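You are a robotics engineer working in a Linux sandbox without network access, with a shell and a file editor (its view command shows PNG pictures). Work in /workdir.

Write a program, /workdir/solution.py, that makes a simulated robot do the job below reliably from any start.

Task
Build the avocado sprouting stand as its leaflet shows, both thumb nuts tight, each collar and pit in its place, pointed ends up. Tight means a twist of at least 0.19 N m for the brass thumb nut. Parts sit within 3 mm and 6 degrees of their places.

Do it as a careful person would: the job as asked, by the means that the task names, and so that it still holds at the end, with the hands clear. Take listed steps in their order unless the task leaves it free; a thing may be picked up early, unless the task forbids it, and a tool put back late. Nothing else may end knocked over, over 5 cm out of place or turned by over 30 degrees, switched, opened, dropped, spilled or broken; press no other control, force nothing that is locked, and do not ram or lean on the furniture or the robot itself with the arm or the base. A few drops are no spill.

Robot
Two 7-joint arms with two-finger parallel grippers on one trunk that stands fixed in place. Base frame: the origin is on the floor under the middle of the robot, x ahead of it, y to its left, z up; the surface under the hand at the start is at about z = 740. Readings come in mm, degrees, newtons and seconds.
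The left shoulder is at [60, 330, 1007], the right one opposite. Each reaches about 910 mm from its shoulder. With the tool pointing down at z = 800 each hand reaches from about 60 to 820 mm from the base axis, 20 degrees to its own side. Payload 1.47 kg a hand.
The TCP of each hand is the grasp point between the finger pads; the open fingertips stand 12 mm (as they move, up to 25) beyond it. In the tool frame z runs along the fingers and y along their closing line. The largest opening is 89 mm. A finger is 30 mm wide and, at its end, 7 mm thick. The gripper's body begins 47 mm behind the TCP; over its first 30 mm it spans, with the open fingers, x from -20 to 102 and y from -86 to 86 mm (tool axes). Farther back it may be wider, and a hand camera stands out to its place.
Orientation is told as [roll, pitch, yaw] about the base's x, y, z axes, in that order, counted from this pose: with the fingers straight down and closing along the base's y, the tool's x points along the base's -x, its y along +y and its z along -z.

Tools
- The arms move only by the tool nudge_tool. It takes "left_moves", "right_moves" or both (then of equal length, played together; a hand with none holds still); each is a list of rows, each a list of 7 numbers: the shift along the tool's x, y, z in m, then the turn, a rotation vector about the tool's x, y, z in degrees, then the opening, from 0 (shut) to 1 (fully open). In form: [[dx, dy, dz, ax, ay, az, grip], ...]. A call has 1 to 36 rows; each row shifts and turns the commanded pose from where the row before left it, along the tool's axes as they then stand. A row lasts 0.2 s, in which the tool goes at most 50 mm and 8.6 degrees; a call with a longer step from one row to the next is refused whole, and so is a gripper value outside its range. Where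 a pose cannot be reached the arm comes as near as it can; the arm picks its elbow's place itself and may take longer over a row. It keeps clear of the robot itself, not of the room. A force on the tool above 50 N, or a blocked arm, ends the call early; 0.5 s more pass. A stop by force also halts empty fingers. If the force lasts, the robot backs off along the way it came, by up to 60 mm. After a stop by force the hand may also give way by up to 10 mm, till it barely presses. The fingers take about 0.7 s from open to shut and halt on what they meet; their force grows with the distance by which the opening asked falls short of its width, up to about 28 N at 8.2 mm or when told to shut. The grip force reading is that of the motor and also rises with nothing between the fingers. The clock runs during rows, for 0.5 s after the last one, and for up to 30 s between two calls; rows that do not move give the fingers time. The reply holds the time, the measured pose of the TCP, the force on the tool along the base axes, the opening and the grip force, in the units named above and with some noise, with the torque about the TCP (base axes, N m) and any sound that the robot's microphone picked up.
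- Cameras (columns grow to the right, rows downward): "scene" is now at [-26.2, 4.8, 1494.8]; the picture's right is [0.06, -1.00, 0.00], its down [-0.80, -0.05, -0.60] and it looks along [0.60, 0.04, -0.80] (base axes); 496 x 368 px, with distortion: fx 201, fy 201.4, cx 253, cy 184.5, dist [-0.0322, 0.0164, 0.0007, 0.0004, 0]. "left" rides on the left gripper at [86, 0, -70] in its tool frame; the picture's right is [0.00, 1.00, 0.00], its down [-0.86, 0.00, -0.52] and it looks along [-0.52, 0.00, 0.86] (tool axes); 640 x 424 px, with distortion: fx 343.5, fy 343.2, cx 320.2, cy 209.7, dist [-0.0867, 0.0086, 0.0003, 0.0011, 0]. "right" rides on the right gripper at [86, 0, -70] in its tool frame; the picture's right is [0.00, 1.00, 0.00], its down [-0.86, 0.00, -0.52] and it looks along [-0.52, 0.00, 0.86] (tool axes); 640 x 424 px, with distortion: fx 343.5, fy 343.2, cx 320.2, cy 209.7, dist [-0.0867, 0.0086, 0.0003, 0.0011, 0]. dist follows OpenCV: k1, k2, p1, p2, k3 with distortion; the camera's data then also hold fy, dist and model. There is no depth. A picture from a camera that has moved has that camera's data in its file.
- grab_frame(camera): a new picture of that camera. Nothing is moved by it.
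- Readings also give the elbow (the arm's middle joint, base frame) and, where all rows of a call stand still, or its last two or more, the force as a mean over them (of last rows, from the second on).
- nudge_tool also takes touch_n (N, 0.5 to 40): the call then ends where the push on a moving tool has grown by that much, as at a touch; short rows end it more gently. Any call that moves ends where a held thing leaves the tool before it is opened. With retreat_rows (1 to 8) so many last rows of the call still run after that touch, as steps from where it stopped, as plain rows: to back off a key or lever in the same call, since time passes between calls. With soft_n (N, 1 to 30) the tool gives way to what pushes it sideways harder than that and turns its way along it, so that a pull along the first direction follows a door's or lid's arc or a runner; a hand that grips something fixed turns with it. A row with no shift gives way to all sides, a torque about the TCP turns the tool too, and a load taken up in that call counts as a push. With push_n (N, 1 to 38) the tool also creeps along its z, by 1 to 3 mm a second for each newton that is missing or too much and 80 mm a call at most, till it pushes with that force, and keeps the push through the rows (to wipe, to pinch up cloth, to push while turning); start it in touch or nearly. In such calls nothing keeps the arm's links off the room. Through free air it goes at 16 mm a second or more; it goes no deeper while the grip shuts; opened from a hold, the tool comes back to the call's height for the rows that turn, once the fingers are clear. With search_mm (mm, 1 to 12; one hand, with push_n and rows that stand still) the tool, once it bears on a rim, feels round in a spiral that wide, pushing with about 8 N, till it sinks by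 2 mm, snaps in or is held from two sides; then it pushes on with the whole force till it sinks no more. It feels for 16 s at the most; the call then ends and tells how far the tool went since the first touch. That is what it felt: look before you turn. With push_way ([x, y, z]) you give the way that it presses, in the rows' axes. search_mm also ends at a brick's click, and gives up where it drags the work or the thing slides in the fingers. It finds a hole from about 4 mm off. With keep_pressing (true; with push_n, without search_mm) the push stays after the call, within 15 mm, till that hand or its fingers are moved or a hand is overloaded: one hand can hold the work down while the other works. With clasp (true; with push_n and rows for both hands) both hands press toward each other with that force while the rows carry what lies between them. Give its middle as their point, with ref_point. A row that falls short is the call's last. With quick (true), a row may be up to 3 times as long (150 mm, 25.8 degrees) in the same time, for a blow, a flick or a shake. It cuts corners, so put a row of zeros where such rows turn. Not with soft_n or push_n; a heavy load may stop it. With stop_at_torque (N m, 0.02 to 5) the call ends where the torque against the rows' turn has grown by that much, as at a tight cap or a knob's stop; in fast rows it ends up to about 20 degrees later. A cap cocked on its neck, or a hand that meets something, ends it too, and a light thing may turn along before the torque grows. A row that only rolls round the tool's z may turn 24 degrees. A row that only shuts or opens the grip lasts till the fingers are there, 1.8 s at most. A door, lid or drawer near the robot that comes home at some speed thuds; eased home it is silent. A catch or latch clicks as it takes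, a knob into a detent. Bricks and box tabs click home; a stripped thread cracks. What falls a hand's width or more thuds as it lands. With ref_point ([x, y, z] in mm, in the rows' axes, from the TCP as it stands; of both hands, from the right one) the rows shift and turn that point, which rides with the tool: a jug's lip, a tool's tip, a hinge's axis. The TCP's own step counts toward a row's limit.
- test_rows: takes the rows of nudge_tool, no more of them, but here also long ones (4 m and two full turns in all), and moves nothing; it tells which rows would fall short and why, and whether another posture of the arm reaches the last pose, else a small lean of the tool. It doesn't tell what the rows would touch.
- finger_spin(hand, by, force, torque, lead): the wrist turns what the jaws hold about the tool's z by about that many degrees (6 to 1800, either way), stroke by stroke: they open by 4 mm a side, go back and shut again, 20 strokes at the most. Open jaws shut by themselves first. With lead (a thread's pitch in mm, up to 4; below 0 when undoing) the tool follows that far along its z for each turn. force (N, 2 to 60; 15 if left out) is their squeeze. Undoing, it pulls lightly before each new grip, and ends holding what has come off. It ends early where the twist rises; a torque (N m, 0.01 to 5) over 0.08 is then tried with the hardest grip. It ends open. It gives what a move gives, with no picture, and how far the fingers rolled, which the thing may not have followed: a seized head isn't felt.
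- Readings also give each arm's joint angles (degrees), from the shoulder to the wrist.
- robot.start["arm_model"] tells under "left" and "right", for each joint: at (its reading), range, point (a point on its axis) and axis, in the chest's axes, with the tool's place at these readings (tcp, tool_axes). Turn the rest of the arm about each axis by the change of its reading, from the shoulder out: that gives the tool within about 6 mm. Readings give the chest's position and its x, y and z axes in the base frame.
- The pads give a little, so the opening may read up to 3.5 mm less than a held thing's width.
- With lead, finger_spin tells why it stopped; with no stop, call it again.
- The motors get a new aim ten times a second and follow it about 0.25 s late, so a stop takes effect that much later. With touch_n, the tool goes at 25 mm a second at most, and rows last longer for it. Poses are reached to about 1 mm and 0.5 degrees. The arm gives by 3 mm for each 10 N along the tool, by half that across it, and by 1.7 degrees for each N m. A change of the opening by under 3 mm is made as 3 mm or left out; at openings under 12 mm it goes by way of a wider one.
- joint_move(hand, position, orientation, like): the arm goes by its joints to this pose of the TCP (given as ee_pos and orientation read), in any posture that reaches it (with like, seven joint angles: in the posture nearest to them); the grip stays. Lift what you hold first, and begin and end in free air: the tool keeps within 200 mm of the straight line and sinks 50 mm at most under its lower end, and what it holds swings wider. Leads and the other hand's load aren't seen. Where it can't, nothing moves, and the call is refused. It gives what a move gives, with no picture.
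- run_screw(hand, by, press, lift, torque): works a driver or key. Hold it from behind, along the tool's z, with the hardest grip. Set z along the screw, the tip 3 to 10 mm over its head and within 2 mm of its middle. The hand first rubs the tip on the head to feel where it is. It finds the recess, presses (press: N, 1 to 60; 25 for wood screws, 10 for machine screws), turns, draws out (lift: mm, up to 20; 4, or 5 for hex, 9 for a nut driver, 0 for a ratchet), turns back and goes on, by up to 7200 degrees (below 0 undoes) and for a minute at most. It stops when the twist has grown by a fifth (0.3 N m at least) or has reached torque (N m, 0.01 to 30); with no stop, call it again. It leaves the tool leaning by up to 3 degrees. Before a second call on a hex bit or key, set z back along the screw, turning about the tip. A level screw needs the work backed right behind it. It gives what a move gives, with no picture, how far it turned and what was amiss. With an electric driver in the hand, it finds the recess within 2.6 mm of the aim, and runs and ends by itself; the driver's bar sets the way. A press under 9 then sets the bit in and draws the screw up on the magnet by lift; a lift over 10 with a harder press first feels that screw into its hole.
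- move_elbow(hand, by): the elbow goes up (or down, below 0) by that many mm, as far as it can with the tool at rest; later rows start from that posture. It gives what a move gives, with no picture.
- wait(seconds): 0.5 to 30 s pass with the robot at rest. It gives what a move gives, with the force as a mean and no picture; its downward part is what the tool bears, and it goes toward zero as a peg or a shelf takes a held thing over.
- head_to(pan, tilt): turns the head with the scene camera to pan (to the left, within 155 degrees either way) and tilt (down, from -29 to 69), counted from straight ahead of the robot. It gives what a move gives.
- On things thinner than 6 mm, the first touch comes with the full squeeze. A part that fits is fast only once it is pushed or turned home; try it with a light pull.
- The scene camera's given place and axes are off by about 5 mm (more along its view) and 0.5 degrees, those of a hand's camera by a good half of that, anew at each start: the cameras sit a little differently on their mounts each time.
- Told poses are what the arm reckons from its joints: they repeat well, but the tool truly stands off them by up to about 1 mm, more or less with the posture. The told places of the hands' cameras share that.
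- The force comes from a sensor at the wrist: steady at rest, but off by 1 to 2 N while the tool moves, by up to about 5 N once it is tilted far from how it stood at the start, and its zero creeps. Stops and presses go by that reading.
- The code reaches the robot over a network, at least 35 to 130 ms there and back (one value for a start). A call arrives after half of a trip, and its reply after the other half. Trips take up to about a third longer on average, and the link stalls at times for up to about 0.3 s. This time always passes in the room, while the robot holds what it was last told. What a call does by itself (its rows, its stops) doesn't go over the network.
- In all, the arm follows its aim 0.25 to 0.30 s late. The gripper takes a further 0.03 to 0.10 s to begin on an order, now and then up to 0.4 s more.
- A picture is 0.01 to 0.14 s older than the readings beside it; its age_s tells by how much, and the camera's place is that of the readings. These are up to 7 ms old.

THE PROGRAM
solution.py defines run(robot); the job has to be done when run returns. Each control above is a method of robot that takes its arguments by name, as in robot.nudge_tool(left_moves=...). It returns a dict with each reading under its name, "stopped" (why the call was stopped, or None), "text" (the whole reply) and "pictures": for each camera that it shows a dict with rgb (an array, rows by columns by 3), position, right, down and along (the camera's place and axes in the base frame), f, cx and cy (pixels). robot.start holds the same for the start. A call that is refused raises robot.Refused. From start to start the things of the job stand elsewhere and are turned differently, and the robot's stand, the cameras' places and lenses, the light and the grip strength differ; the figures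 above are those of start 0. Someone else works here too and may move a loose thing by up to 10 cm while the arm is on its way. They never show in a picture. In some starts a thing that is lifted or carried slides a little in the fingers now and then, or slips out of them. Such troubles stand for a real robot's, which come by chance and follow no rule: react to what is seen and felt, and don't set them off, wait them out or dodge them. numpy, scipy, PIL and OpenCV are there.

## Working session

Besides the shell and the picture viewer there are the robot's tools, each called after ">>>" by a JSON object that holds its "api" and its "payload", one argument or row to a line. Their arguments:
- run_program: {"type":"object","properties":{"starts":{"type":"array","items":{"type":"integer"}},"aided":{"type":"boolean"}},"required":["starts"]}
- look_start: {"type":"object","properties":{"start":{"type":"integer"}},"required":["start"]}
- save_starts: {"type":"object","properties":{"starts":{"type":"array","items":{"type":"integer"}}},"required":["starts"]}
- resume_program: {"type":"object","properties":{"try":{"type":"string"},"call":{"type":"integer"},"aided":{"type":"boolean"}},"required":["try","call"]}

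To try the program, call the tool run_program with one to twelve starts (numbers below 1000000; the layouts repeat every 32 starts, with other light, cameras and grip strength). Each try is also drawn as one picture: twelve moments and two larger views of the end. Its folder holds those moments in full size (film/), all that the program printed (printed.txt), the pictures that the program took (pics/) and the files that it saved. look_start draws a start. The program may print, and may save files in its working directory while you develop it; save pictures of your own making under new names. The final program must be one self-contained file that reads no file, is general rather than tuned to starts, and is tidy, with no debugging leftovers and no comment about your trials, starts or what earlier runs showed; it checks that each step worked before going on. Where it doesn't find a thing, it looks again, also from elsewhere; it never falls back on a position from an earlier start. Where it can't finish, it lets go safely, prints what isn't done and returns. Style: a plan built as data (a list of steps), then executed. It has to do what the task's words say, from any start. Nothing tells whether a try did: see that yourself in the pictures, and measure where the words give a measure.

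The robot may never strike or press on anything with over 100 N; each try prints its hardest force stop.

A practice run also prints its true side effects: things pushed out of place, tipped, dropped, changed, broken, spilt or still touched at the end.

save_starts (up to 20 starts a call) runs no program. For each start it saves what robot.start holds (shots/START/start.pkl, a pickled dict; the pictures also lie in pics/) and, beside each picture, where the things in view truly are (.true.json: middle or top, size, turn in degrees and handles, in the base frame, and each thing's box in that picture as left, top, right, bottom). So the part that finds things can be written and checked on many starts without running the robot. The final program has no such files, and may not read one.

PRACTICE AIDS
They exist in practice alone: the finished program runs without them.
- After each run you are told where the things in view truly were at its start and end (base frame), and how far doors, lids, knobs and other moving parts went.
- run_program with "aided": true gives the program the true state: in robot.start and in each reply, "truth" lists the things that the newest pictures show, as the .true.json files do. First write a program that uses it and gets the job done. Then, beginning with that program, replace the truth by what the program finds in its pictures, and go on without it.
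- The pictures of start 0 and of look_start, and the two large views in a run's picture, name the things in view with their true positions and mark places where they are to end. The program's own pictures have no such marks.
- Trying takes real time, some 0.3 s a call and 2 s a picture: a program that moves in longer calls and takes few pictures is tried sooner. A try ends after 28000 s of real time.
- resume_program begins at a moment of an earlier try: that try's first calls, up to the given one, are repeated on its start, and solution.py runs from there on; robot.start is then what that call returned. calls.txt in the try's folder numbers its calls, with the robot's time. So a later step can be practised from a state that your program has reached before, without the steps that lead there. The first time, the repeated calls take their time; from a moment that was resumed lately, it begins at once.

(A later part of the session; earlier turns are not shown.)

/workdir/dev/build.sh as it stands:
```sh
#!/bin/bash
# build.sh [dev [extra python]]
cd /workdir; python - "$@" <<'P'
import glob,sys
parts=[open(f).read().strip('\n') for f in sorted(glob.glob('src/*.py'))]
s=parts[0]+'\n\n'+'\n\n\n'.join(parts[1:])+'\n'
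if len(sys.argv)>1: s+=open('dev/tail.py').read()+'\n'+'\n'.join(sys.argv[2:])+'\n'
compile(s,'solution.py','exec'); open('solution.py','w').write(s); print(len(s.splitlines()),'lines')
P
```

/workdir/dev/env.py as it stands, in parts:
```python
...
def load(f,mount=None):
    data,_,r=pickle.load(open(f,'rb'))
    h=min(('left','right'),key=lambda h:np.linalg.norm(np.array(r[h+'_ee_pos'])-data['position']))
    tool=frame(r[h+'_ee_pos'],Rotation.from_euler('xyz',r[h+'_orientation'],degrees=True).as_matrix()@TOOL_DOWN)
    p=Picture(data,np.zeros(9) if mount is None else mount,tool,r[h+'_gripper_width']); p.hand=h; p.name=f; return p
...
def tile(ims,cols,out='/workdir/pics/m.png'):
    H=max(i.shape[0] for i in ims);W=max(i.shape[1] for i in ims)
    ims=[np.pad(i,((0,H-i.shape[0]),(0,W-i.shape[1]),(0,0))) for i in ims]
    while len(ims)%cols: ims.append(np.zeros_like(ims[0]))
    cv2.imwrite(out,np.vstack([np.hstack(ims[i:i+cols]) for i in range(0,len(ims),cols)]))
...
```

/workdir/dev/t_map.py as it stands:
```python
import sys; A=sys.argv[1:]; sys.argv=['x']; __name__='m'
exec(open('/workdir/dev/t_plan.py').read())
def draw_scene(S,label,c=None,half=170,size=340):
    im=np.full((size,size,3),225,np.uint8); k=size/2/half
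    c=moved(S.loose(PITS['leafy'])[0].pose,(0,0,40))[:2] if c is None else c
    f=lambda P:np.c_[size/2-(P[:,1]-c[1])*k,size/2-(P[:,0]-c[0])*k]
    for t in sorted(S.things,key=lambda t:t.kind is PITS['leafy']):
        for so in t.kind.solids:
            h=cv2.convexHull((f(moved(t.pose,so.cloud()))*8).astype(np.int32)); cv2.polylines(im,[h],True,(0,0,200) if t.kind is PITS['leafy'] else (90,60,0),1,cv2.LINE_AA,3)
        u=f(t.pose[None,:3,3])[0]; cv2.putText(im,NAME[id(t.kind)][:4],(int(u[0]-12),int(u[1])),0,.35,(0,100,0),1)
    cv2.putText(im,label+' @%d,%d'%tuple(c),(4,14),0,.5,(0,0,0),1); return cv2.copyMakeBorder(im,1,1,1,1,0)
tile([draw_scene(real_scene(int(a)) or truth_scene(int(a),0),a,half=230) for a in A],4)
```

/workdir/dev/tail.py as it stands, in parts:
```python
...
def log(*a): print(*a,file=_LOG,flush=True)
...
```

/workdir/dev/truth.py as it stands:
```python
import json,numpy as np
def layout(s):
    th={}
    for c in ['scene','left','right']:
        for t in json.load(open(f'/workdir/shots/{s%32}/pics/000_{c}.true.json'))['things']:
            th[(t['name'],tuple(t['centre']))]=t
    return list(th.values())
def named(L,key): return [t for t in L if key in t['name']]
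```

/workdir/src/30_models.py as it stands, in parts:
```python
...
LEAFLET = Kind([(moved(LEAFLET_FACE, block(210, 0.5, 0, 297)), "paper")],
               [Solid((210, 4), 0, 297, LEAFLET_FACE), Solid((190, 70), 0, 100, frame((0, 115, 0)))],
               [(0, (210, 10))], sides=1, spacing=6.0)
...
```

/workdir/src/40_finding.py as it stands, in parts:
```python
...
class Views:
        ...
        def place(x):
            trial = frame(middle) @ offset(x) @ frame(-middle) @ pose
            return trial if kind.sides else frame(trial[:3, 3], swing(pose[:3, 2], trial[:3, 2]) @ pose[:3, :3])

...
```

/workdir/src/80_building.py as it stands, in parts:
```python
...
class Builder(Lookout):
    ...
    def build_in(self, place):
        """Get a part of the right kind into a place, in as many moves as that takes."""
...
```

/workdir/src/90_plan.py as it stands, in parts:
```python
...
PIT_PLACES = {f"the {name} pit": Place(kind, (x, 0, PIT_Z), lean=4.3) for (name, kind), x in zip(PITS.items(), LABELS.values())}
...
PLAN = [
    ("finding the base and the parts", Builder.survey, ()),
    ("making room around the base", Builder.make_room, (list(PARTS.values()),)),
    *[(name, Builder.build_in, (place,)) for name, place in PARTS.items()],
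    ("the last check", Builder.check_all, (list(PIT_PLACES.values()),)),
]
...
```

```bash
cd /workdir; python dev/t_why.py 10 0 leafy; python dev/t_why.py 30 0 STAKE; python dev/t_map.py 10 30 12 9
```

```text
base [645.84  40.52 740.  ] -89.9739181100892
rise 94 inway [] at [ 910.97 -203.09  758.02]
   (-3.4, 'right', array([ 90.,  -0., -42.]), 12, 101, 40, 0, {'LEAFLET': -3.0, 'table': -3.4}, None)
   (-3.6, 'right', array([ 90.,  -0., -42.]), 12, 101, 40, 1, {'LEAFLET': -3.6, 'table': -3.4}, None)
   (-3.8, 'right', array([-147.,   41.,   -0.]), 2, 30, 25, 1, {'LEAFLET': -3.8, 'STAKE': 5.2, 'table': -0.8}, None)
   (-3.8, 'right', array([-147.,   41.,   -0.]), 2, 30, 25, 0, {'LEAFLET': -3.8, 'STAKE': 3.5, 'table': -0.8}, None)
rise 94 inway [] at [ 910.97 -203.09  758.02]
   (-3.4, 'right', array([ 90.,  -0., -42.]), 12, 101, 40, 0, {'LEAFLET': -3.0, 'table': -3.4}, None)
   (-3.6, 'right', array([ 90.,  -0., -42.]), 12, 101, 40, 1, {'LEAFLET': -3.6, 'table': -3.4}, None)
   (-3.8, 'right', array([-147.,   41.,   -0.]), 2, 30, 25, 1, {'LEAFLET': -3.8, 'STAKE': 5.2, 'table': -0.8}, None)
   (-3.8, 'right', array([-147.,   41.,   -0.]), 2, 30, 25, 0, {'LEAFLET': -3.8, 'STAKE': 3.5, 'table': -0.8}, None)
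base [716. 125. 740.] -97.0
rise 50 inway [] at [ 751.35 -297.94  752.  ]
   (188.8, 'right', array([-178.,   50.,   -0.]), 195, 1, 0.0, 1, {'table': 188.8}, 0)
   (188.8, 'right', array([-178.,   50.,   -0.]), 195, 1, 0.0, 0, {'table': 188.8}, 0)
   (188.6, 'right', array([167.,  60.,  -0.]), 211, 23, 0.0, 1, {'table': 188.6}, 0)
   (188.6, 'right', array([167.,  60.,  -0.]), 211, 23, 0.0, 0, {'table': 188.6}, 0)
rise 94 inway [] at [732.09  83.73 746.  ]
   (4.8, 'left', array([98., 60.,  0.]), 64, 80, 0.0, 0, {'leafy': 4.8, 'table': 182.6}, 8.0)
   (4.5, 'left', array([98., 40., -0.]), 32, 75, 0.0, 0, {'leafy': 4.5, 'table': 182.9}, 8.0)
   (4.5, 'left', array([-82., -40.,   0.]), 32, 105, 0.0, 0, {'leafy': 4.5, 'table': 182.9}, 8.0)
   (4.3, 'left', array([98., 30.,  0.]), 13, 72, 0.0, 0, {'leafy': 4.3, 'table': 183.0}, 9.0)
```

View /workdir/pics/m.png

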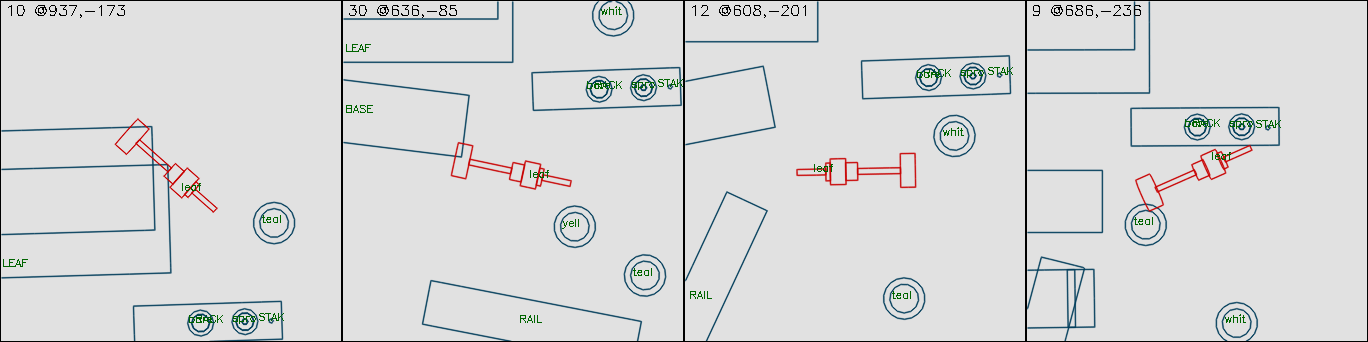

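```bash
cd /workdir; ls scenes runs/008_start42 | tr '\n' ' '; python - <<'E'
exec(open('/workdir/dev/env.py').read())
ims=[]
for n in ('right_far','right_midfar'):
    p=load(f'runs/008_start42/{n}.pkl'); ims.append(p.rgb[:,:,::-1].copy())
tile(ims,2)
for t in layout(10): 
    print(t['name'],t['centre'],t.get('size'),t['yaw'],t.get('tilt'))
E
```

```text
runs/008_start42: calls.txt film film.png left_far.pkl left_midfar.pkl left_midnear.pkl left_near.pkl left_spin0.pkl left_spin1.pkl left_spin2.pkl left_spin3.pkl left_top.pkl pics printed.txt right_far.pkl right_midfar.pkl right_midnear.pkl right_near.pkl right_spin0.pkl right_spin1.pkl right_spin2.pkl right_spin3.pkl right_top.pkl scene.pkl solution.py  scenes: 019x_start33 019x_start34 019x_start35 019x_start39 019x_start41 019x_start42 019x_start48 019x_start50 019x_start55 sprouting stand base [646.0, 40.0, 751.0] [294.0, 84.0, 22.0] -90.0 0
stand post [455.0, 294.0, 791.0] [20.0, 20.0, 92.0] -95.0 0
stand post [450.0, 238.0, 791.0] [20.0, 20.0, 92.0] -95.0 0
vase rail [431.0, -124.0, 762.0] [290.0, 60.0, 9.0] -179.0 5
glass vase [738.0, 81.0, 790.0] [46.0, 46.0, 100.0] -119.0 0
white pit collar [530.0, -267.0, 749.0] [56.0, 56.0, 18.0] 147.0 0
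bare avocado pit [732.0, -213.0, 809.0] [35.0, 35.0, 43.0] -88.0 0
glass vase [440.0, 72.0, 790.0] [46.0, 46.0, 100.0] -29.0 0
teal pit collar [867.0, -312.0, 749.0] [56.0, 56.0, 18.0] 82.0 0
sprouted avocado pit [734.0, -273.0, 807.0] [35.0, 35.0, 91.0] -88.0 0
glass vase [627.0, 274.0, 790.0] [46.0, 46.0, 100.0] 154.0 0
yellow pit collar [405.0, -114.0, 749.0] [56.0, 56.0, 18.0] 41.0 0
leafy avocado pit [938.0, -174.0, 761.0] [40.0, 35.0, 158.0] -53.0 87
bamboo stake [736.0, -309.0, 852.0] [6.0, 6.0, 200.0] -88.0 0
brass thumb nut [704.0, 366.0, 748.0] [24.0, 24.0, 16.0] -102.0 0
brass thumb nut [349.0, 380.0, 748.0] [24.0, 24.0, 16.0] -51.0 0
```

View /workdir/pics/m.png

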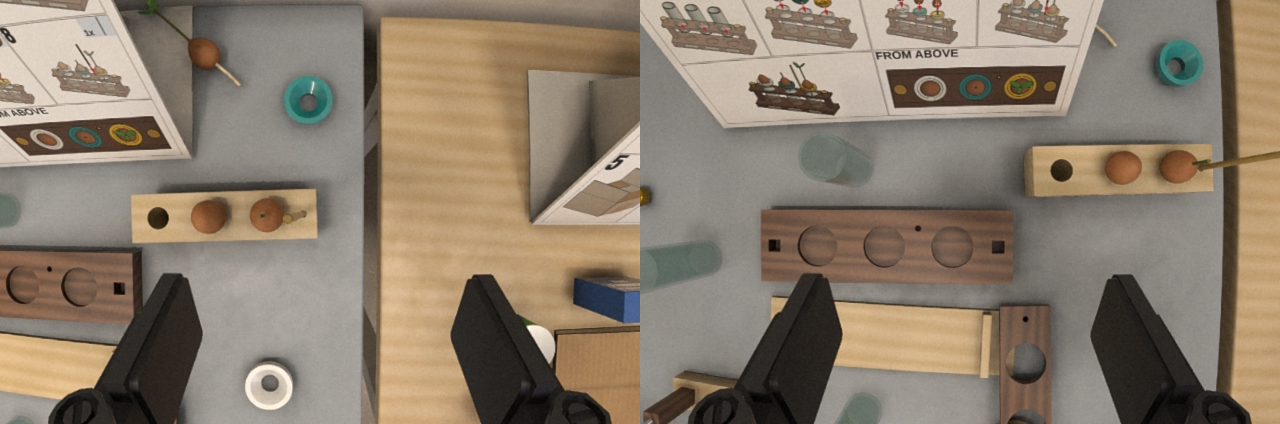

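```bash
cd /workdir; sed -i 's/Solid((190, 70), 0, 100, frame((0, 115, 0)))/Solid((140, 70), 0, 100, frame((0, 115, 0)))/' src/30_models.py; python dev/t_why.py 10 0 leafy; python dev/t_plan.py 10
```

```text
base [645.84  40.52 740.  ] -89.9739181100892
rise 10 inway [] at [ 910.97 -203.09  758.02]
   (-3.4, 'right', array([ 90.,  -0., -42.]), 5, 101, 40, 0, {'LEAFLET': -3.0, 'table': -3.4}, None)
   (-3.6, 'right', array([ 90.,  -0., -42.]), 5, 101, 40, 1, {'LEAFLET': -3.6, 'table': -3.4}, None)
   (-3.9, 'right', array([-147.,   51.,   -0.]), 8, 32, 25, 1, {'LEAFLET': -3.6, 'STAKE': 4.5, 'table': -3.9}, None)
   (-3.9, 'right', array([-147.,   51.,   -0.]), 8, 32, 25, 0, {'LEAFLET': -2.1, 'sprouted': 2.7, 'STAKE': 2.1, 'table': -3.9}, None)
rise 10 inway [] at [ 910.97 -203.09  758.02]
   (-3.4, 'right', array([ 90.,  -0., -42.]), 5, 101, 40, 0, {'LEAFLET': -3.0, 'table': -3.4}, None)
   (-3.6, 'right', array([ 90.,  -0., -42.]), 5, 101, 40, 1, {'LEAFLET': -3.6, 'table': -3.4}, None)
   (-3.9, 'right', array([-147.,   51.,   -0.]), 8, 32, 25, 1, {'LEAFLET': -3.6, 'STAKE': 4.5, 'table': -3.9}, None)
   (-3.9, 'right', array([-147.,   51.,   -0.]), 8, 32, 25, 0, {'LEAFLET': -2.1, 'STAKE': 2.1, 'table': -3.9}, None)
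10 R FAIL leafy [5s max 1]
```

```bash
cd /workdir; cat > dev/x_pits.py <<'E'
def _again(b,place):
    for k in range(3):
        t=[t for t in b.scene.things if t.goal is place.goal][0]; t.goal=None; log('AGAIN',k)
        b.build_in(place)
for _n,_p in PIT_PLACES.items():
    _i=[s[0] for s in PLAN].index(_n); PLAN.insert(_i+1,('again',_again,(_p,)))
E
dev/build.sh dev "$(cat dev/x_pits.py)"
```

```text
2260 lines
```

>>> {"api": "run_program", "payload": {
  "starts": [96,100],
  "aided": true
}}

```text
start 96: the program ran to its end; ended at 1143 s after 467 calls; force stops 0; side effects: none; picture: runs/017_start96/film.png
truly, at the start (base frame, mm): sprouting stand base middle [648.0, 29.0, 751.0], turned -89.0 degrees; stand post middle [418.0, 202.0, 791.0], turned -118.0 degrees; stand post middle [392.0, 152.0, 791.0], turned -118.0 degrees; vase rail middle [439.0, 26.0, 749.0], turned 175.0 degrees; glass vase middle [650.0, 361.0, 790.0], turned 98.0 degrees; white pit collar middle [588.0, -343.0, 749.0], turned -146.0 degrees; bare avocado pit middle [742.0, -251.0, 809.0], turned -87.0 degrees; glass vase middle [744.0, 45.0, 790.0], turned 136.0 degrees; teal pit collar middle [393.0, -107.0, 749.0], turned -110.0 degrees; sprouted avocado pit middle [746.0, -311.0, 807.0], turned -87.0 degrees; glass vase middle [745.0, 182.0, 790.0], turned 75.0 degrees; yellow pit collar middle [547.0, -160.0, 749.0], turned -99.0 degrees; leafy avocado pit middle [536.0, -249.0, 755.0], turned 111.0 degrees; bamboo stake middle [748.0, -347.0, 852.0], turned -87.0 degrees; brass thumb nut middle [619.0, 464.0, 748.0], turned -163.0 degrees; brass thumb nut middle [724.0, 265.0, 748.0], turned -159.0 degrees
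truly, at the end (base frame, mm): sprouting stand base middle [665.0, 29.0, 751.0], turned -89.0 degrees; stand post middle [663.0, 159.0, 793.0], turned 179.0 degrees; stand post middle [667.0, -101.0, 793.0], turned -92.0 degrees; vase rail middle [665.0, 29.0, 824.0], turned -89.0 degrees; glass vase middle [664.0, 108.0, 806.0], turned 39.0 degrees; white pit collar middle [663.0, 108.0, 857.0], turned -116.0 degrees; bare avocado pit middle [663.0, 108.0, 874.0], turned -51.0 degrees; glass vase middle [666.0, -48.0, 806.0], turned 107.0 degrees; teal pit collar middle [664.0, 30.0, 857.0], turned -98.0 degrees; sprouted avocado pit middle [664.0, 30.0, 871.0], turned -5.0 degrees; glass vase middle [664.0, 30.0, 806.0], turned 46.0 degrees; yellow pit collar middle [667.0, -48.0, 857.0], turned -54.0 degrees; leafy avocado pit middle [536.0, -249.0, 755.0], turned 111.0 degrees; bamboo stake middle [748.0, -347.0, 852.0], turned -87.0 degrees; brass thumb nut middle [663.0, 159.0, 837.0], turned 154.0 degrees; brass thumb nut middle [667.0, -101.0, 837.0], turned 146.0 degrees
truly, parts that move: brown carton left bottom flap turns from 90 (shut) to 0 (open) degrees: 0 at the start, 0 to 0 on the way, 0 at the end
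Stopped because the part is nowhere in sight. Not done: the sprouted pit, again, the leafy pit, again, the stake, the last check.

start 100: the program ran to its end; ended at 2206 s after 997 calls; force stops 0; side effects: none; picture: runs/017_start100/film.png
truly, at the start (base frame, mm): sprouting stand base middle [637.0, 16.0, 751.0], turned -87.0 degrees; stand post middle [459.0, 235.0, 791.0], turned -90.0 degrees; stand post middle [459.0, 179.0, 791.0], turned -90.0 degrees; vase rail middle [461.0, -226.0, 744.0], turned -68.0 degrees; glass vase middle [439.0, 89.0, 790.0], turned -37.0 degrees; white pit collar middle [631.0, -354.0, 749.0], turned -170.0 degrees; bare avocado pit middle [752.0, -255.0, 809.0], turned -82.0 degrees; glass vase middle [621.0, 214.0, 790.0], turned -24.0 degrees; teal pit collar middle [642.0, -202.0, 749.0], turned -55.0 degrees; sprouted avocado pit middle [760.0, -315.0, 807.0], turned -82.0 degrees; glass vase middle [641.0, 369.0, 790.0], turned 147.0 degrees; yellow pit collar middle [541.0, -235.0, 749.0], turned -90.0 degrees; leafy avocado pit middle [789.0, -207.0, 755.0], turned -159.0 degrees; bamboo stake middle [765.0, -350.0, 852.0], turned -82.0 degrees; brass thumb nut middle [713.0, 293.0, 748.0], turned 55.0 degrees; brass thumb nut middle [602.0, 302.0, 748.0], turned -5.0 degrees
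truly, at the end (base frame, mm): sprouting stand base middle [635.0, 15.0, 751.0], turned -88.0 degrees; stand post middle [640.0, -115.0, 793.0], turned 180.0 degrees; stand post middle [630.0, 145.0, 793.0], turned -90.0 degrees; vase rail middle [636.0, 16.0, 824.0], turned -88.0 degrees; glass vase middle [633.0, 93.0, 806.0], turned -65.0 degrees; white pit collar middle [632.0, 94.0, 857.0], turned -109.0 degrees; bare avocado pit middle [632.0, 94.0, 874.0], turned -74.0 degrees; glass vase middle [638.0, -62.0, 806.0], turned -67.0 degrees; teal pit collar middle [635.0, 16.0, 857.0], turned -23.0 degrees; sprouted avocado pit middle [635.0, 16.0, 871.0], turned 2.0 degrees; glass vase middle [635.0, 16.0, 806.0], turned 104.0 degrees; yellow pit collar middle [638.0, -62.0, 857.0], turned -57.0 degrees; leafy avocado pit middle [642.0, -63.0, 893.0], turned 45.0 degrees; bamboo stake middle [725.0, -352.0, 852.0], turned -82.0 degrees; brass thumb nut middle [630.0, 145.0, 837.0], turned 12.0 degrees; brass thumb nut middle [640.0, -115.0, 837.0], turned 31.0 degrees
Stopped because the part is nowhere in sight. Not done: the leafy pit, again, the stake, the last check.
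```

```bash
cd /workdir; python dev/sum.py 017; for s in 96 100; do echo == $s; sed -n '/^STEP 11/,$p' runs/017_start$s/log.txt | grep -E '^(STEP|AGAIN|POISE|SITS|TROUBLE|EXAM|  MOVE|  NO)' | cut -c1-170 | head -70; done
```

```text
== 017_start96 L0 step12 END t1143 cpu 68 pics 144 Stopped because the part is nowhere in sight. Not done: the  
   pecks POST4 VASE1 
    1:part slipped out of fingers; 1:relay BASE; 1:fingers met something on way down; 4:relay NUT; 7:sits1; 11:sits2; 11:part does not sit right; 12:right hand did not get to its pose; 12:part is nowhere in sight; 12:part is nowhere in sight; 12:part is nowhere in sight; 12:part is nowhere in sight; 12:part is nowhere in sight; 12:part is nowhere in sight; 12:part is nowhere in sight
    bare(-79,-1,874)t3 sprou(-1,-1,871)t3 leafy(276,-134,755)t93 bambo(377,76,852)t0
== 017_start100 L4 step13 END t2206 cpu 154 pics 348 Stopped because the part is nowhere in sight. Not done: the  
   pecks POST2 VASE4 
    0:relay RACK; 0:relay leafy; 0:right hand did not get to its pose; 0:relay leafy; 3:part is not where it was seen; 4:relay NUT; 13:sits2; 13:part does not sit right; 13:part is not where it was seen; 13:part is nowhere in sight; 13:part is nowhere in sight; 13:part is nowhere in sight; 13:part is nowhere in sight; 13:part is nowhere in sight; 13:part is nowhere in sight; 13:part is nowhere in sight
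    bare(-79,-0,874)t2 sprou(-1,0,871)t2 leafy(78,4,893)t7 bambo(370,77,852)t0
== 96
STEP 11 the bare pit t930.9 cpu 58
  MOVE bare [ 741.  -251.3  787.7] right final=True to [662.6 107.2 852.6] cost 39 [-132.   20.    0.] c4 [-149.   20.   -0.] c15
POISE True [-0.14, 0.09, 2.05] lean [0.1 0.1] seat [662.6 106.9 852.5] nominal [-0.3 -0.1]
SITS bare True 2 [-0.3 -0.4  0.2] tilt 1.9 [0.5 1.8] TRUE t1 [663.0, 108.0, 874.0]
AGAIN 0
STEP 11 the bare pit t968.1 cpu 59
  MOVE bare [662.3 105.8 852.8] left final=True to [662.5 106.1 852.6] cost 24 [76.  2.  0.] c13 [166.  -0.  -0.] c11
POISE True [-0.27, 0.09, 0.93] lean [0.1 0.2] seat [662.7 106.7 852.5] nominal [-0.4  0.1]
SITS bare True 2 [-0.5  0.5  0.1] tilt 1.5 [ 0.9 -1.1] TRUE t3 [663.0, 107.0, 874.0]
AGAIN 1
STEP 11 the bare pit t1004.1 cpu 61
  MOVE bare [661.9 106.6 852.7] left final=True to [662.4 106.1 852.6] cost 22 [136.  -1.  -0.] c11 [166.  -0.  -0.] c11
POISE True [-0.06, 0.05, 1.38] lean [ 0.3 -0.1] seat [662.3 107.  852.5] nominal [-0.6  0.3]
SITS bare True 2 [-0.6  1.1 -0.1] tilt 2.5 [ 2.1 -1.3] TRUE t3 [663.0, 107.0, 874.0]
AGAIN 2
STEP 11 the bare pit t1036.8 cpu 63
  MOVE bare [662.  107.3 852.5] left final=True to [662.5 106.2 852.6] cost 23 [151.  -2.  -0.] c12 [166.  -0.  -0.] c11
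POISE True [0.06, 0.01, 1.42] lean [0.1 0.2] seat [662.4 107.6 852.5] nominal [-0.4  0.8]
SITS bare False 2 [0.6 2.6 0.3] tilt 5.8 [-2.4 -5.2] TRUE t6 [663.0, 108.0, 874.0]
TROUBLE the part does not sit right
  MOVE bare [663.1 108.8 852.9] left final=True to [662.5 106.2 852.6] cost 26 [-119.    6.   -0.] c15 [166.  -0.  -0.] c11
POISE True [-0.05, 0.16, 1.36] lean [0.3 0.1] seat [662.6 107.6 852.5] nominal [-0.4  0.8]
SITS bare True 2 [-0.6  1.9  0.1] tilt 2.8 [ 2.  -1.9] TRUE t3 [663.0, 108.0, 874.0]
STEP 12 the sprouted pit t1102.2 cpu 67
  MOVE sprouted [ 744.4 -311.3  787.6] right final=True to [663.9  27.9 852.5] cost 30 [123.  20.  -0.] c13 [-149.   20.   -0.] c17
POISE True [0.16, -0.24, 3.96] lean [-0.1  0.1] seat [663.8  28.9 852.5] nominal [-0.3 -0.4]
TROUBLE the right hand did not get to its pose (out of reach)
TROUBLE the part is nowhere in sight
TROUBLE the part is nowhere in sight
TROUBLE the part is nowhere in sight
TROUBLE the part is nowhere in sight
TROUBLE the part is nowhere in sight
TROUBLE the part is nowhere in sight
TROUBLE the part is nowhere in sight
== 100
STEP 11 the bare pit t1071.3 cpu 113
  MOVE bare [ 712.1 -256.9  788.3] right final=True to [632.3  94.2 852.5] cost 35 [-142.   10.    0.] c2 [-148.   10.   -0.] c13
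POISE True [-0.06, -0.21, 0.96] lean [-0.  0.] seat [632.2  94.2 852.5] nominal [0.1 0. ]
SITS bare True 2 [0.4 0.8 0.7] tilt 1.3 [-0.2 -1.3] TRUE t1 [633.0, 94.0, 874.0]
AGAIN 0
STEP 11 the bare pit t1111.5 cpu 115
  MOVE bare [632.9  94.  853.2] left final=True to [632.5  93.2 852.5] cost 22 [107.  -1.  -1.] c11 [167.  -0.   0.] c11
POISE True [0.13, -0.23, 1.73] lean [0.4 0. ] seat [632.4  93.9 852.5] nominal [-0.1  0.6]
SITS bare True 2 [-0.3 -0.2  0.8] tilt 2.4 [1.6 1.8] TRUE t3 [633.0, 94.0, 874.0]
AGAIN 1
STEP 11 the bare pit t1146.3 cpu 117
  MOVE bare [632.1  93.3 853.3] left final=True to [632.3  93.4 852.5] cost 22 [-133.   -2.    0.] c11 [167.  -0.   0.] c11
POISE True [0.03, -0.01, 1.68] lean [0.1 0.1] seat [632.5  93.5 852.5] nominal [-0.4  0.1]
SITS bare True 2 [-0.1 -0.1  0.7] tilt 0.1 [0.1 0.1] TRUE t0 [632.0, 94.0, 874.0]
AGAIN 2
STEP 11 the bare pit t1185.2 cpu 119
  MOVE bare [632.4  93.2 853.2] left final=True to [632.4  93.3 852.5] cost 21 [152.  -0.   0.] c10 [167.  -0.   0.] c11
POISE True [0.11, 0.15, 1.69] lean [0.3 0.1] seat [632.3  93.4 852.5] nominal [-0.4  0.1]
SITS bare True 2 [0.3 0.1 0.8] tilt 1.5 [-1.3 -0.8] TRUE t2 [632.0, 94.0, 874.0]
STEP 12 the sprouted pit t1214.6 cpu 121
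  MOVE sprouted [ 720.6 -316.4  788.4] right final=True to [635.4  15.2 852.5] cost 30 [128.  20.  -0.] c13 [-148.   20.   -0.] c17
POISE True [0.14, -0.03, 1.72] lean [-0.1 -0.1] seat [634.8  15.9 852.5] nominal [-0.1 -0.1]
SITS sprouted True 2 [-0.3  0.3  0.7] tilt 0.5 [ 0.5 -0.1] TRUE t1 [635.0, 16.0, 871.0]
AGAIN 0
STEP 12 the sprouted pit t1258.4 cpu 123
  MOVE sprouted [635.1  15.7 853.2] left final=True to [635.3  15.4 852.5] cost 22 [167.  -0.   0.] c10 [152.  -0.   0.] c12
POISE True [-0.08, 0.1, 1.13] lean [-0.2 -0.2] seat [634.9  15.5 852.5] nominal [-0.8  0.3]
SITS sprouted True 2 [-0.9  0.9  0.6] tilt 3.5 [ 1.  -3.3] TRUE t3 [635.0, 16.0, 871.0]
AGAIN 1
STEP 12 the sprouted pit t1298.6 cpu 125
  MOVE sprouted [634.5  16.1 853.1] left final=True to [635.5  15.2 852.5] cost 24 [107.  -4.   0.] c12 [152.  -0.   0.] c12
POISE True [-0.18, -0.06, 1.31] lean [-0.2  0. ] seat [635.   16.1 852.5] nominal [-1.   0.5]
SITS sprouted True 2 [-0.5  0.7  0.5] tilt 0.8 [-0.7 -0.3] TRUE t2 [635.0, 16.0, 871.0]
AGAIN 2
STEP 12 the sprouted pit t1335.8 cpu 128
  MOVE sprouted [634.9  15.6 853. ] left final=True to [635.4  15.  852.5] cost 23 [-177.    1.   -0.] c11 [152.  -0.   0.] c12
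POISE True [0.05, -0.16, 1.6] lean [ 0.2 -0. ] seat [634.9  16.1 852.5] nominal [-1.   0.9]
SITS sprouted True 2 [-0.7  0.6  0.5] tilt 1.2 [0.4 1.1] TRUE t2 [635.0, 16.0, 871.0]
STEP 13 the leafy pit t1373.3 cpu 130
  MOVE leafy [356.8 184.6 758.8] left final=True to [638.5 -62.9 852.5] cost 66 [-89. -33.  -0.] c15 [172.  60.   0.] c51
POISE True [-0.12, -0.01, 1.73] lean [ 0.1 -0.1] seat [638.  -62.4 852.5] nominal [-0.3 -0.1]
SITS leafy False 2 [-1.6  0.9  0.2] tilt 7.1 [ 5.7 -4.3] TRUE t7 [642.0, -63.0, 893.0]
TROUBLE the part does not sit right
  MOVE leafy [636.2 -60.9 852.8] right final=True to [637.8 -61.9 852.5] cost 82 [171.  44.  -4.] c32 [-163.   50.   -0.] c30
TROUBLE the part is not where it was seen
TROUBLE the part is nowhere in sight
TROUBLE the part is nowhere in sight
TROUBLE the part is nowhere in sight
TROUBLE the part is nowhere in sight
TROUBLE the part is nowhere in sight
TROUBLE the part is nowhere in sight
TROUBLE the part is nowhere in sight
```

```bash
cd /workdir; sed -n '/^STEP 1 /,/^STEP 2 /p' runs/017_start96/log.txt | cut -c1-200 | head -50; echo; sed -n '/^STEP 12 /,$p' runs/017_start96/log.txt | cut -c1-220 | sed -n '/POISE/,$p' | head -12
```

```text
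STEP 1 the post at the IN LEAF end t103.8 cpu 17
  MOVE POST [390.9 152.3 744.8] right final=True to [ 650.2 -100.9  747. ] cost 1 [-118.    0.   -0.] c0 [-179.   -0.    0.] c1
  #55 t108 l nudge_ n15  p[ 337.9  469.2 1069.7] a[-159.9   15.3    0.2] F[-0.1  0.1 -0.2] w42.1  q[ 118   51 -158  141   25   75  -30]
  #56 t112 r nudge_ n19  p[390.9 152.1 872.8] a[-118.     0.1    0. ] F[ 0.   0.1 -0.3] w42.5  q[-73 -55 106  93  54  75 -38]
    study POST p[22] ag1.78 at[392.1 151.9 744.8] d[ 1.2 -0.4 -0. ] r[-0.  0.  0.]
  #58 t113 r nudge_ n1  p[392.2 152.  857.9] a[-118.1    0.1   -0. ] F[-0.1  0.1  0. ] w42.5  
  #59 t116 r nudge_ n1 {'touch_n': 6} p[391.6 151.4 817.5] a[-117.6    0.1    0. ] F[ 0.   0.1 -0.1] w42.5  
    study POST p[23] ag1.63 at[391.8 151.3 744.8] d[-0.3 -0.6 -0. ] r[-0.   0.  -0.1]
  #61 t117 r nudge_ n2  p[391.5 151.4 817.8] a[-117.6    0.1    0. ] F[ 0.4 -0.1  0. ] w20.2  
    hold p24 (1.5, 0.05, 0.05) ag0.65 [-0.3  0.  -0.  -0.   0.  -0. ]
    hold p24 (0.05, 5, 3) ag0.75 [ 0.   0.   0.9 -0.  -0.8  0. ]
  #63 t119 r nudge_ n3  p[391.7 151.8 843.8] a[-117.6    0.1    0. ] F[ 0.1  0.1 -0.7] w20.2  
  #64 t122 r nudge_ n12  p[632.4 -83.7 871.7] a[-174.5   -0.     0.3] F[ 0.  -0.3 -0.7] w10.4 STOP row 11: the held thing left the tool q[-112  -63  105   80   60   82  -12]
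TROUBLE the part slipped out of the fingers
  #65 t123 r nudge_ n3  p[632.1 -83.5 927.1] a[-174.4    0.     0.3] F[-0.2  0.  -0.2] w10.4  
  #66 t126 r nudge_ n16  p[ 339.4 -470.  1070. ] a[160.2  14.8  -0.2] F[ 0.4  0.3 -0.1] w10.4  q[-79 -56  30 139  35  82 -40]
  #67 t128 l nudge_ n5  p[ 411.6  329.  1045.2] a[-179.9   31.3   -0.3] F[0.1 0.  0.2] w88.9  
  #68 t133 l joint_ n0  p[ 412.7  330.1 1046.5] a[-179.8   30.8    0. ] F[ 0.2  0.  -0.1] w88.9  
  #69 t135 l nudge_ n5  p[ 322.   290.3 1045.2] a[179.6  31.2  -0.1] F[ 0.   0.  -0.2] w88.9  
  #71 t138 l nudge_ n9  p[ 611.7  290.1 1046.5] a[-179.9   31.2   -0. ] F[ 0.1  0.  -0.1] w88.9  q[ -3  -6   7 123  -3  32   7]
  #73 t142 l nudge_ n9  p[ 563.    10.4 1046.1] a[-179.9   31.2   -0.1] F[-0.1  0.2  0.1] w88.9  q[ 11   6  28 107 -30  46  56]
  #75 t144 l nudge_ n7  p[ 322.1   10.6 1045.6] a[179.8  31.1  -0.1] F[0.  0.  0.1] w88.9  
  #77 t148 l nudge_ n12  p[ 340.5  468.3 1070. ] a[-160.1   14.9   -0.1] F[0.  0.3 0. ] w88.9  q[  8 -51 -23 141 -22  74  14]
  #78 t150 r nudge_ n7  p[ 322.6 -289.5 1045.4] a[-180.    30.9    0.2] F[ 0.2 -0.3 -0.5] w88.9  
  #80 t152 r nudge_ n9  p[ 613.7 -290.2 1046.7] a[-179.9   30.8    0.1] F[ 0.4 -0.6 -0.9] w88.9  q[-88 -46  74 117  62  56 -35]
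  #82 t155 r nudge_ n7  p[ 412.  -330.1 1045.6] a[180.   31.1   0.1] F[ 0.5 -0.5 -0.8] w88.9  
  #83 t157 r joint_ n0  p[ 412.1 -330.5 1045.2] a[179.9  31.1  -0. ] F[ 0.2 -0.4 -0.4] w88.9  
  #84 t159 r nudge_ n9  p[ 561.3   -8.9 1045.3] a[-179.8   31.     0.2] F[ 0.4 -0.1 -0.6] w88.9  q[ -5   7  45 107 -34  48  57]
  #86 t161 r nudge_ n7  p[ 321.8  -10.1 1046.4] a[-179.9   31.    -0.2] F[ 0.7 -0.6 -1. ] w88.9  
STOCK [('LEAFLET', 806, 38, 740), ('BASE', 648, 29, 740), ('RAIL', 438, 26, 744), ('HOLDER', 404, 177, 740), ('RACK', 742, -261, 740), ('bare', 741, -251, 788), ('sprouted', 744, -311, 788), ('STAKE',
  #88 t172 r nudge_ n16  p[588.1 -62.  819.6] a[106.8   0.    0.1] F[ 0.3 -0.3  0. ] w88.9  q[ -4  40  39  95 -29  55 118]
  #90 t176 r nudge_ n15  p[588.5 -61.7 819.8] a[-153.1   -0.1   -0.1] F[-0.1  0.3 -0.2] w88.9  q[-16  49  56  94 -44  62  26]
  #92 t180 r nudge_ n15  p[588.4 -62.  820. ] a[-53.2  -0.1   0. ] F[0.1 0.1 0.2] w88.9  q[-22  58  68  93 -57  70 -68]
    study POST p[33, 34, 35] ag1.40 at[587.2 -16.2 749.5] d[ 0.   0.4 -0.1] r[-0.   1.2  0.3]
    study POST p[33, 34, 35] ag1.13 at[ 591.4 -104.2  749.3] d[ 0.   0.2 -0.4] r[-0.2  1.   0.2]
    study POST p[33, 34, 35] ag1.42 at[587.2 -16.2 749.5] d[0. 0. 0.] r[-0.  0.  0.]
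    study POST p[33, 34, 35] ag1.33 at[587.2 -16.2 750. ] d[ 0.  -0.   0.1] r[ 0.3  1.1 -0. ]
    study POST p[33, 34, 35] ag1.33 at[587.3 -16.1 749.2] d[ 0.6  0.5 -2.2] r[ 1.9 -0.3  1.2]
    study POST p[33, 34, 35] ag1.03 at[ 591.6 -104.2  752. ] d[ 0.4  0.4 -1.6] r[ 0.5 -0.1  1.4]
    study POST p[33, 34, 35] ag1.44 at[587.3 -16.1 749.2] d[-0.  0. -0.] r[ 0. -0. -0.]
    study POST p[33, 34, 35] ag1.34 at[587.3 -16.2 749.9] d[-0.  -0.  -0.3] r[ 1.2 -0.6 -0. ]
EXAMINED POST True [587.3 -16.1 749.2] [ 0. -1.  0.] TRUE t90 [590.0, -62.0, 750.0]
  MOVE BASE [647.5  29.  740. ] left final=False to [667.5  29.  740. ] cost 77 [-89.  -0.  -0.] c5 [-89.  -0.  -0.] c5
  #94 t189 r nudge_ n26  p[ 339.  -469.3 1070.7] a[159.9  14.9  -0.2] F[ 0.   0.2 -0.2] w88.9  q[-146   63  145  139  -38   85   31]
  #95 t194 l nudge_ n18  p[646.5 108.9 813. ] a[-88.9  -0.    0.1] F[0.  0.1 0.2] w88.9  q[ 20  40   1  86  -1  54 112]
    meas BASE p[36] ag0.97 at[647.1  29.3 740. ] d[-0. -0.  0.] r[ 0. -0.  0.]
    study BASE p[36] ag1.97 at[647.1  29.3 740. ] d[-0.4  0.3  0. ] r[ 0. -0.  0.]
  #97 t196 l nudge_ n1  p[645.5 108.7 797.4] a[-89.   -0.    0.1] F[0.1 0.  0.3] w88.9  
  #98 t198 l nudge_ n1 {'touch_n': 6} p[644.7 109.3 756. ] a[-88.9  -0.    0.1] F[-0.1  0.1  0.3] w88.9  
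    meas BASE p[37] ag0.98 at[647.8  29.3 740. ] d[0. 0. 0.] r[0. 0. 0.]

POISE True [0.16, -0.24, 3.96] lean [-0.1  0.1] seat [663.8  28.9 852.5] nominal [-0.3 -0.4]
  #463 t1134 r nudge_ n2  p[667.7  31.  894.3] a[-149.    22.8    0.5] F[-0.4 -0.1  0. ] w57.2  
  #464 t1135 r nudge_ n3  p[667.4  30.7 944.5] a[-149.    22.4    0.2] F[-0.2 -0.3  0. ] w57.2  
  #465 t1139 r nudge_ n17  p[656.4  24.2 944. ] a[-80.5  -3.9   0.6] F[-0.8  0.3  0.3] w88.9  q[ 32  64  -2  21  -2  96 -68]
TROUBLE the right hand did not get to its pose (out of reach)
TROUBLE the part is nowhere in sight
TROUBLE the part is nowhere in sight
TROUBLE the part is nowhere in sight
TROUBLE the part is nowhere in sight
TROUBLE the part is nowhere in sight
TROUBLE the part is nowhere in sight
TROUBLE the part is nowhere in sight
```

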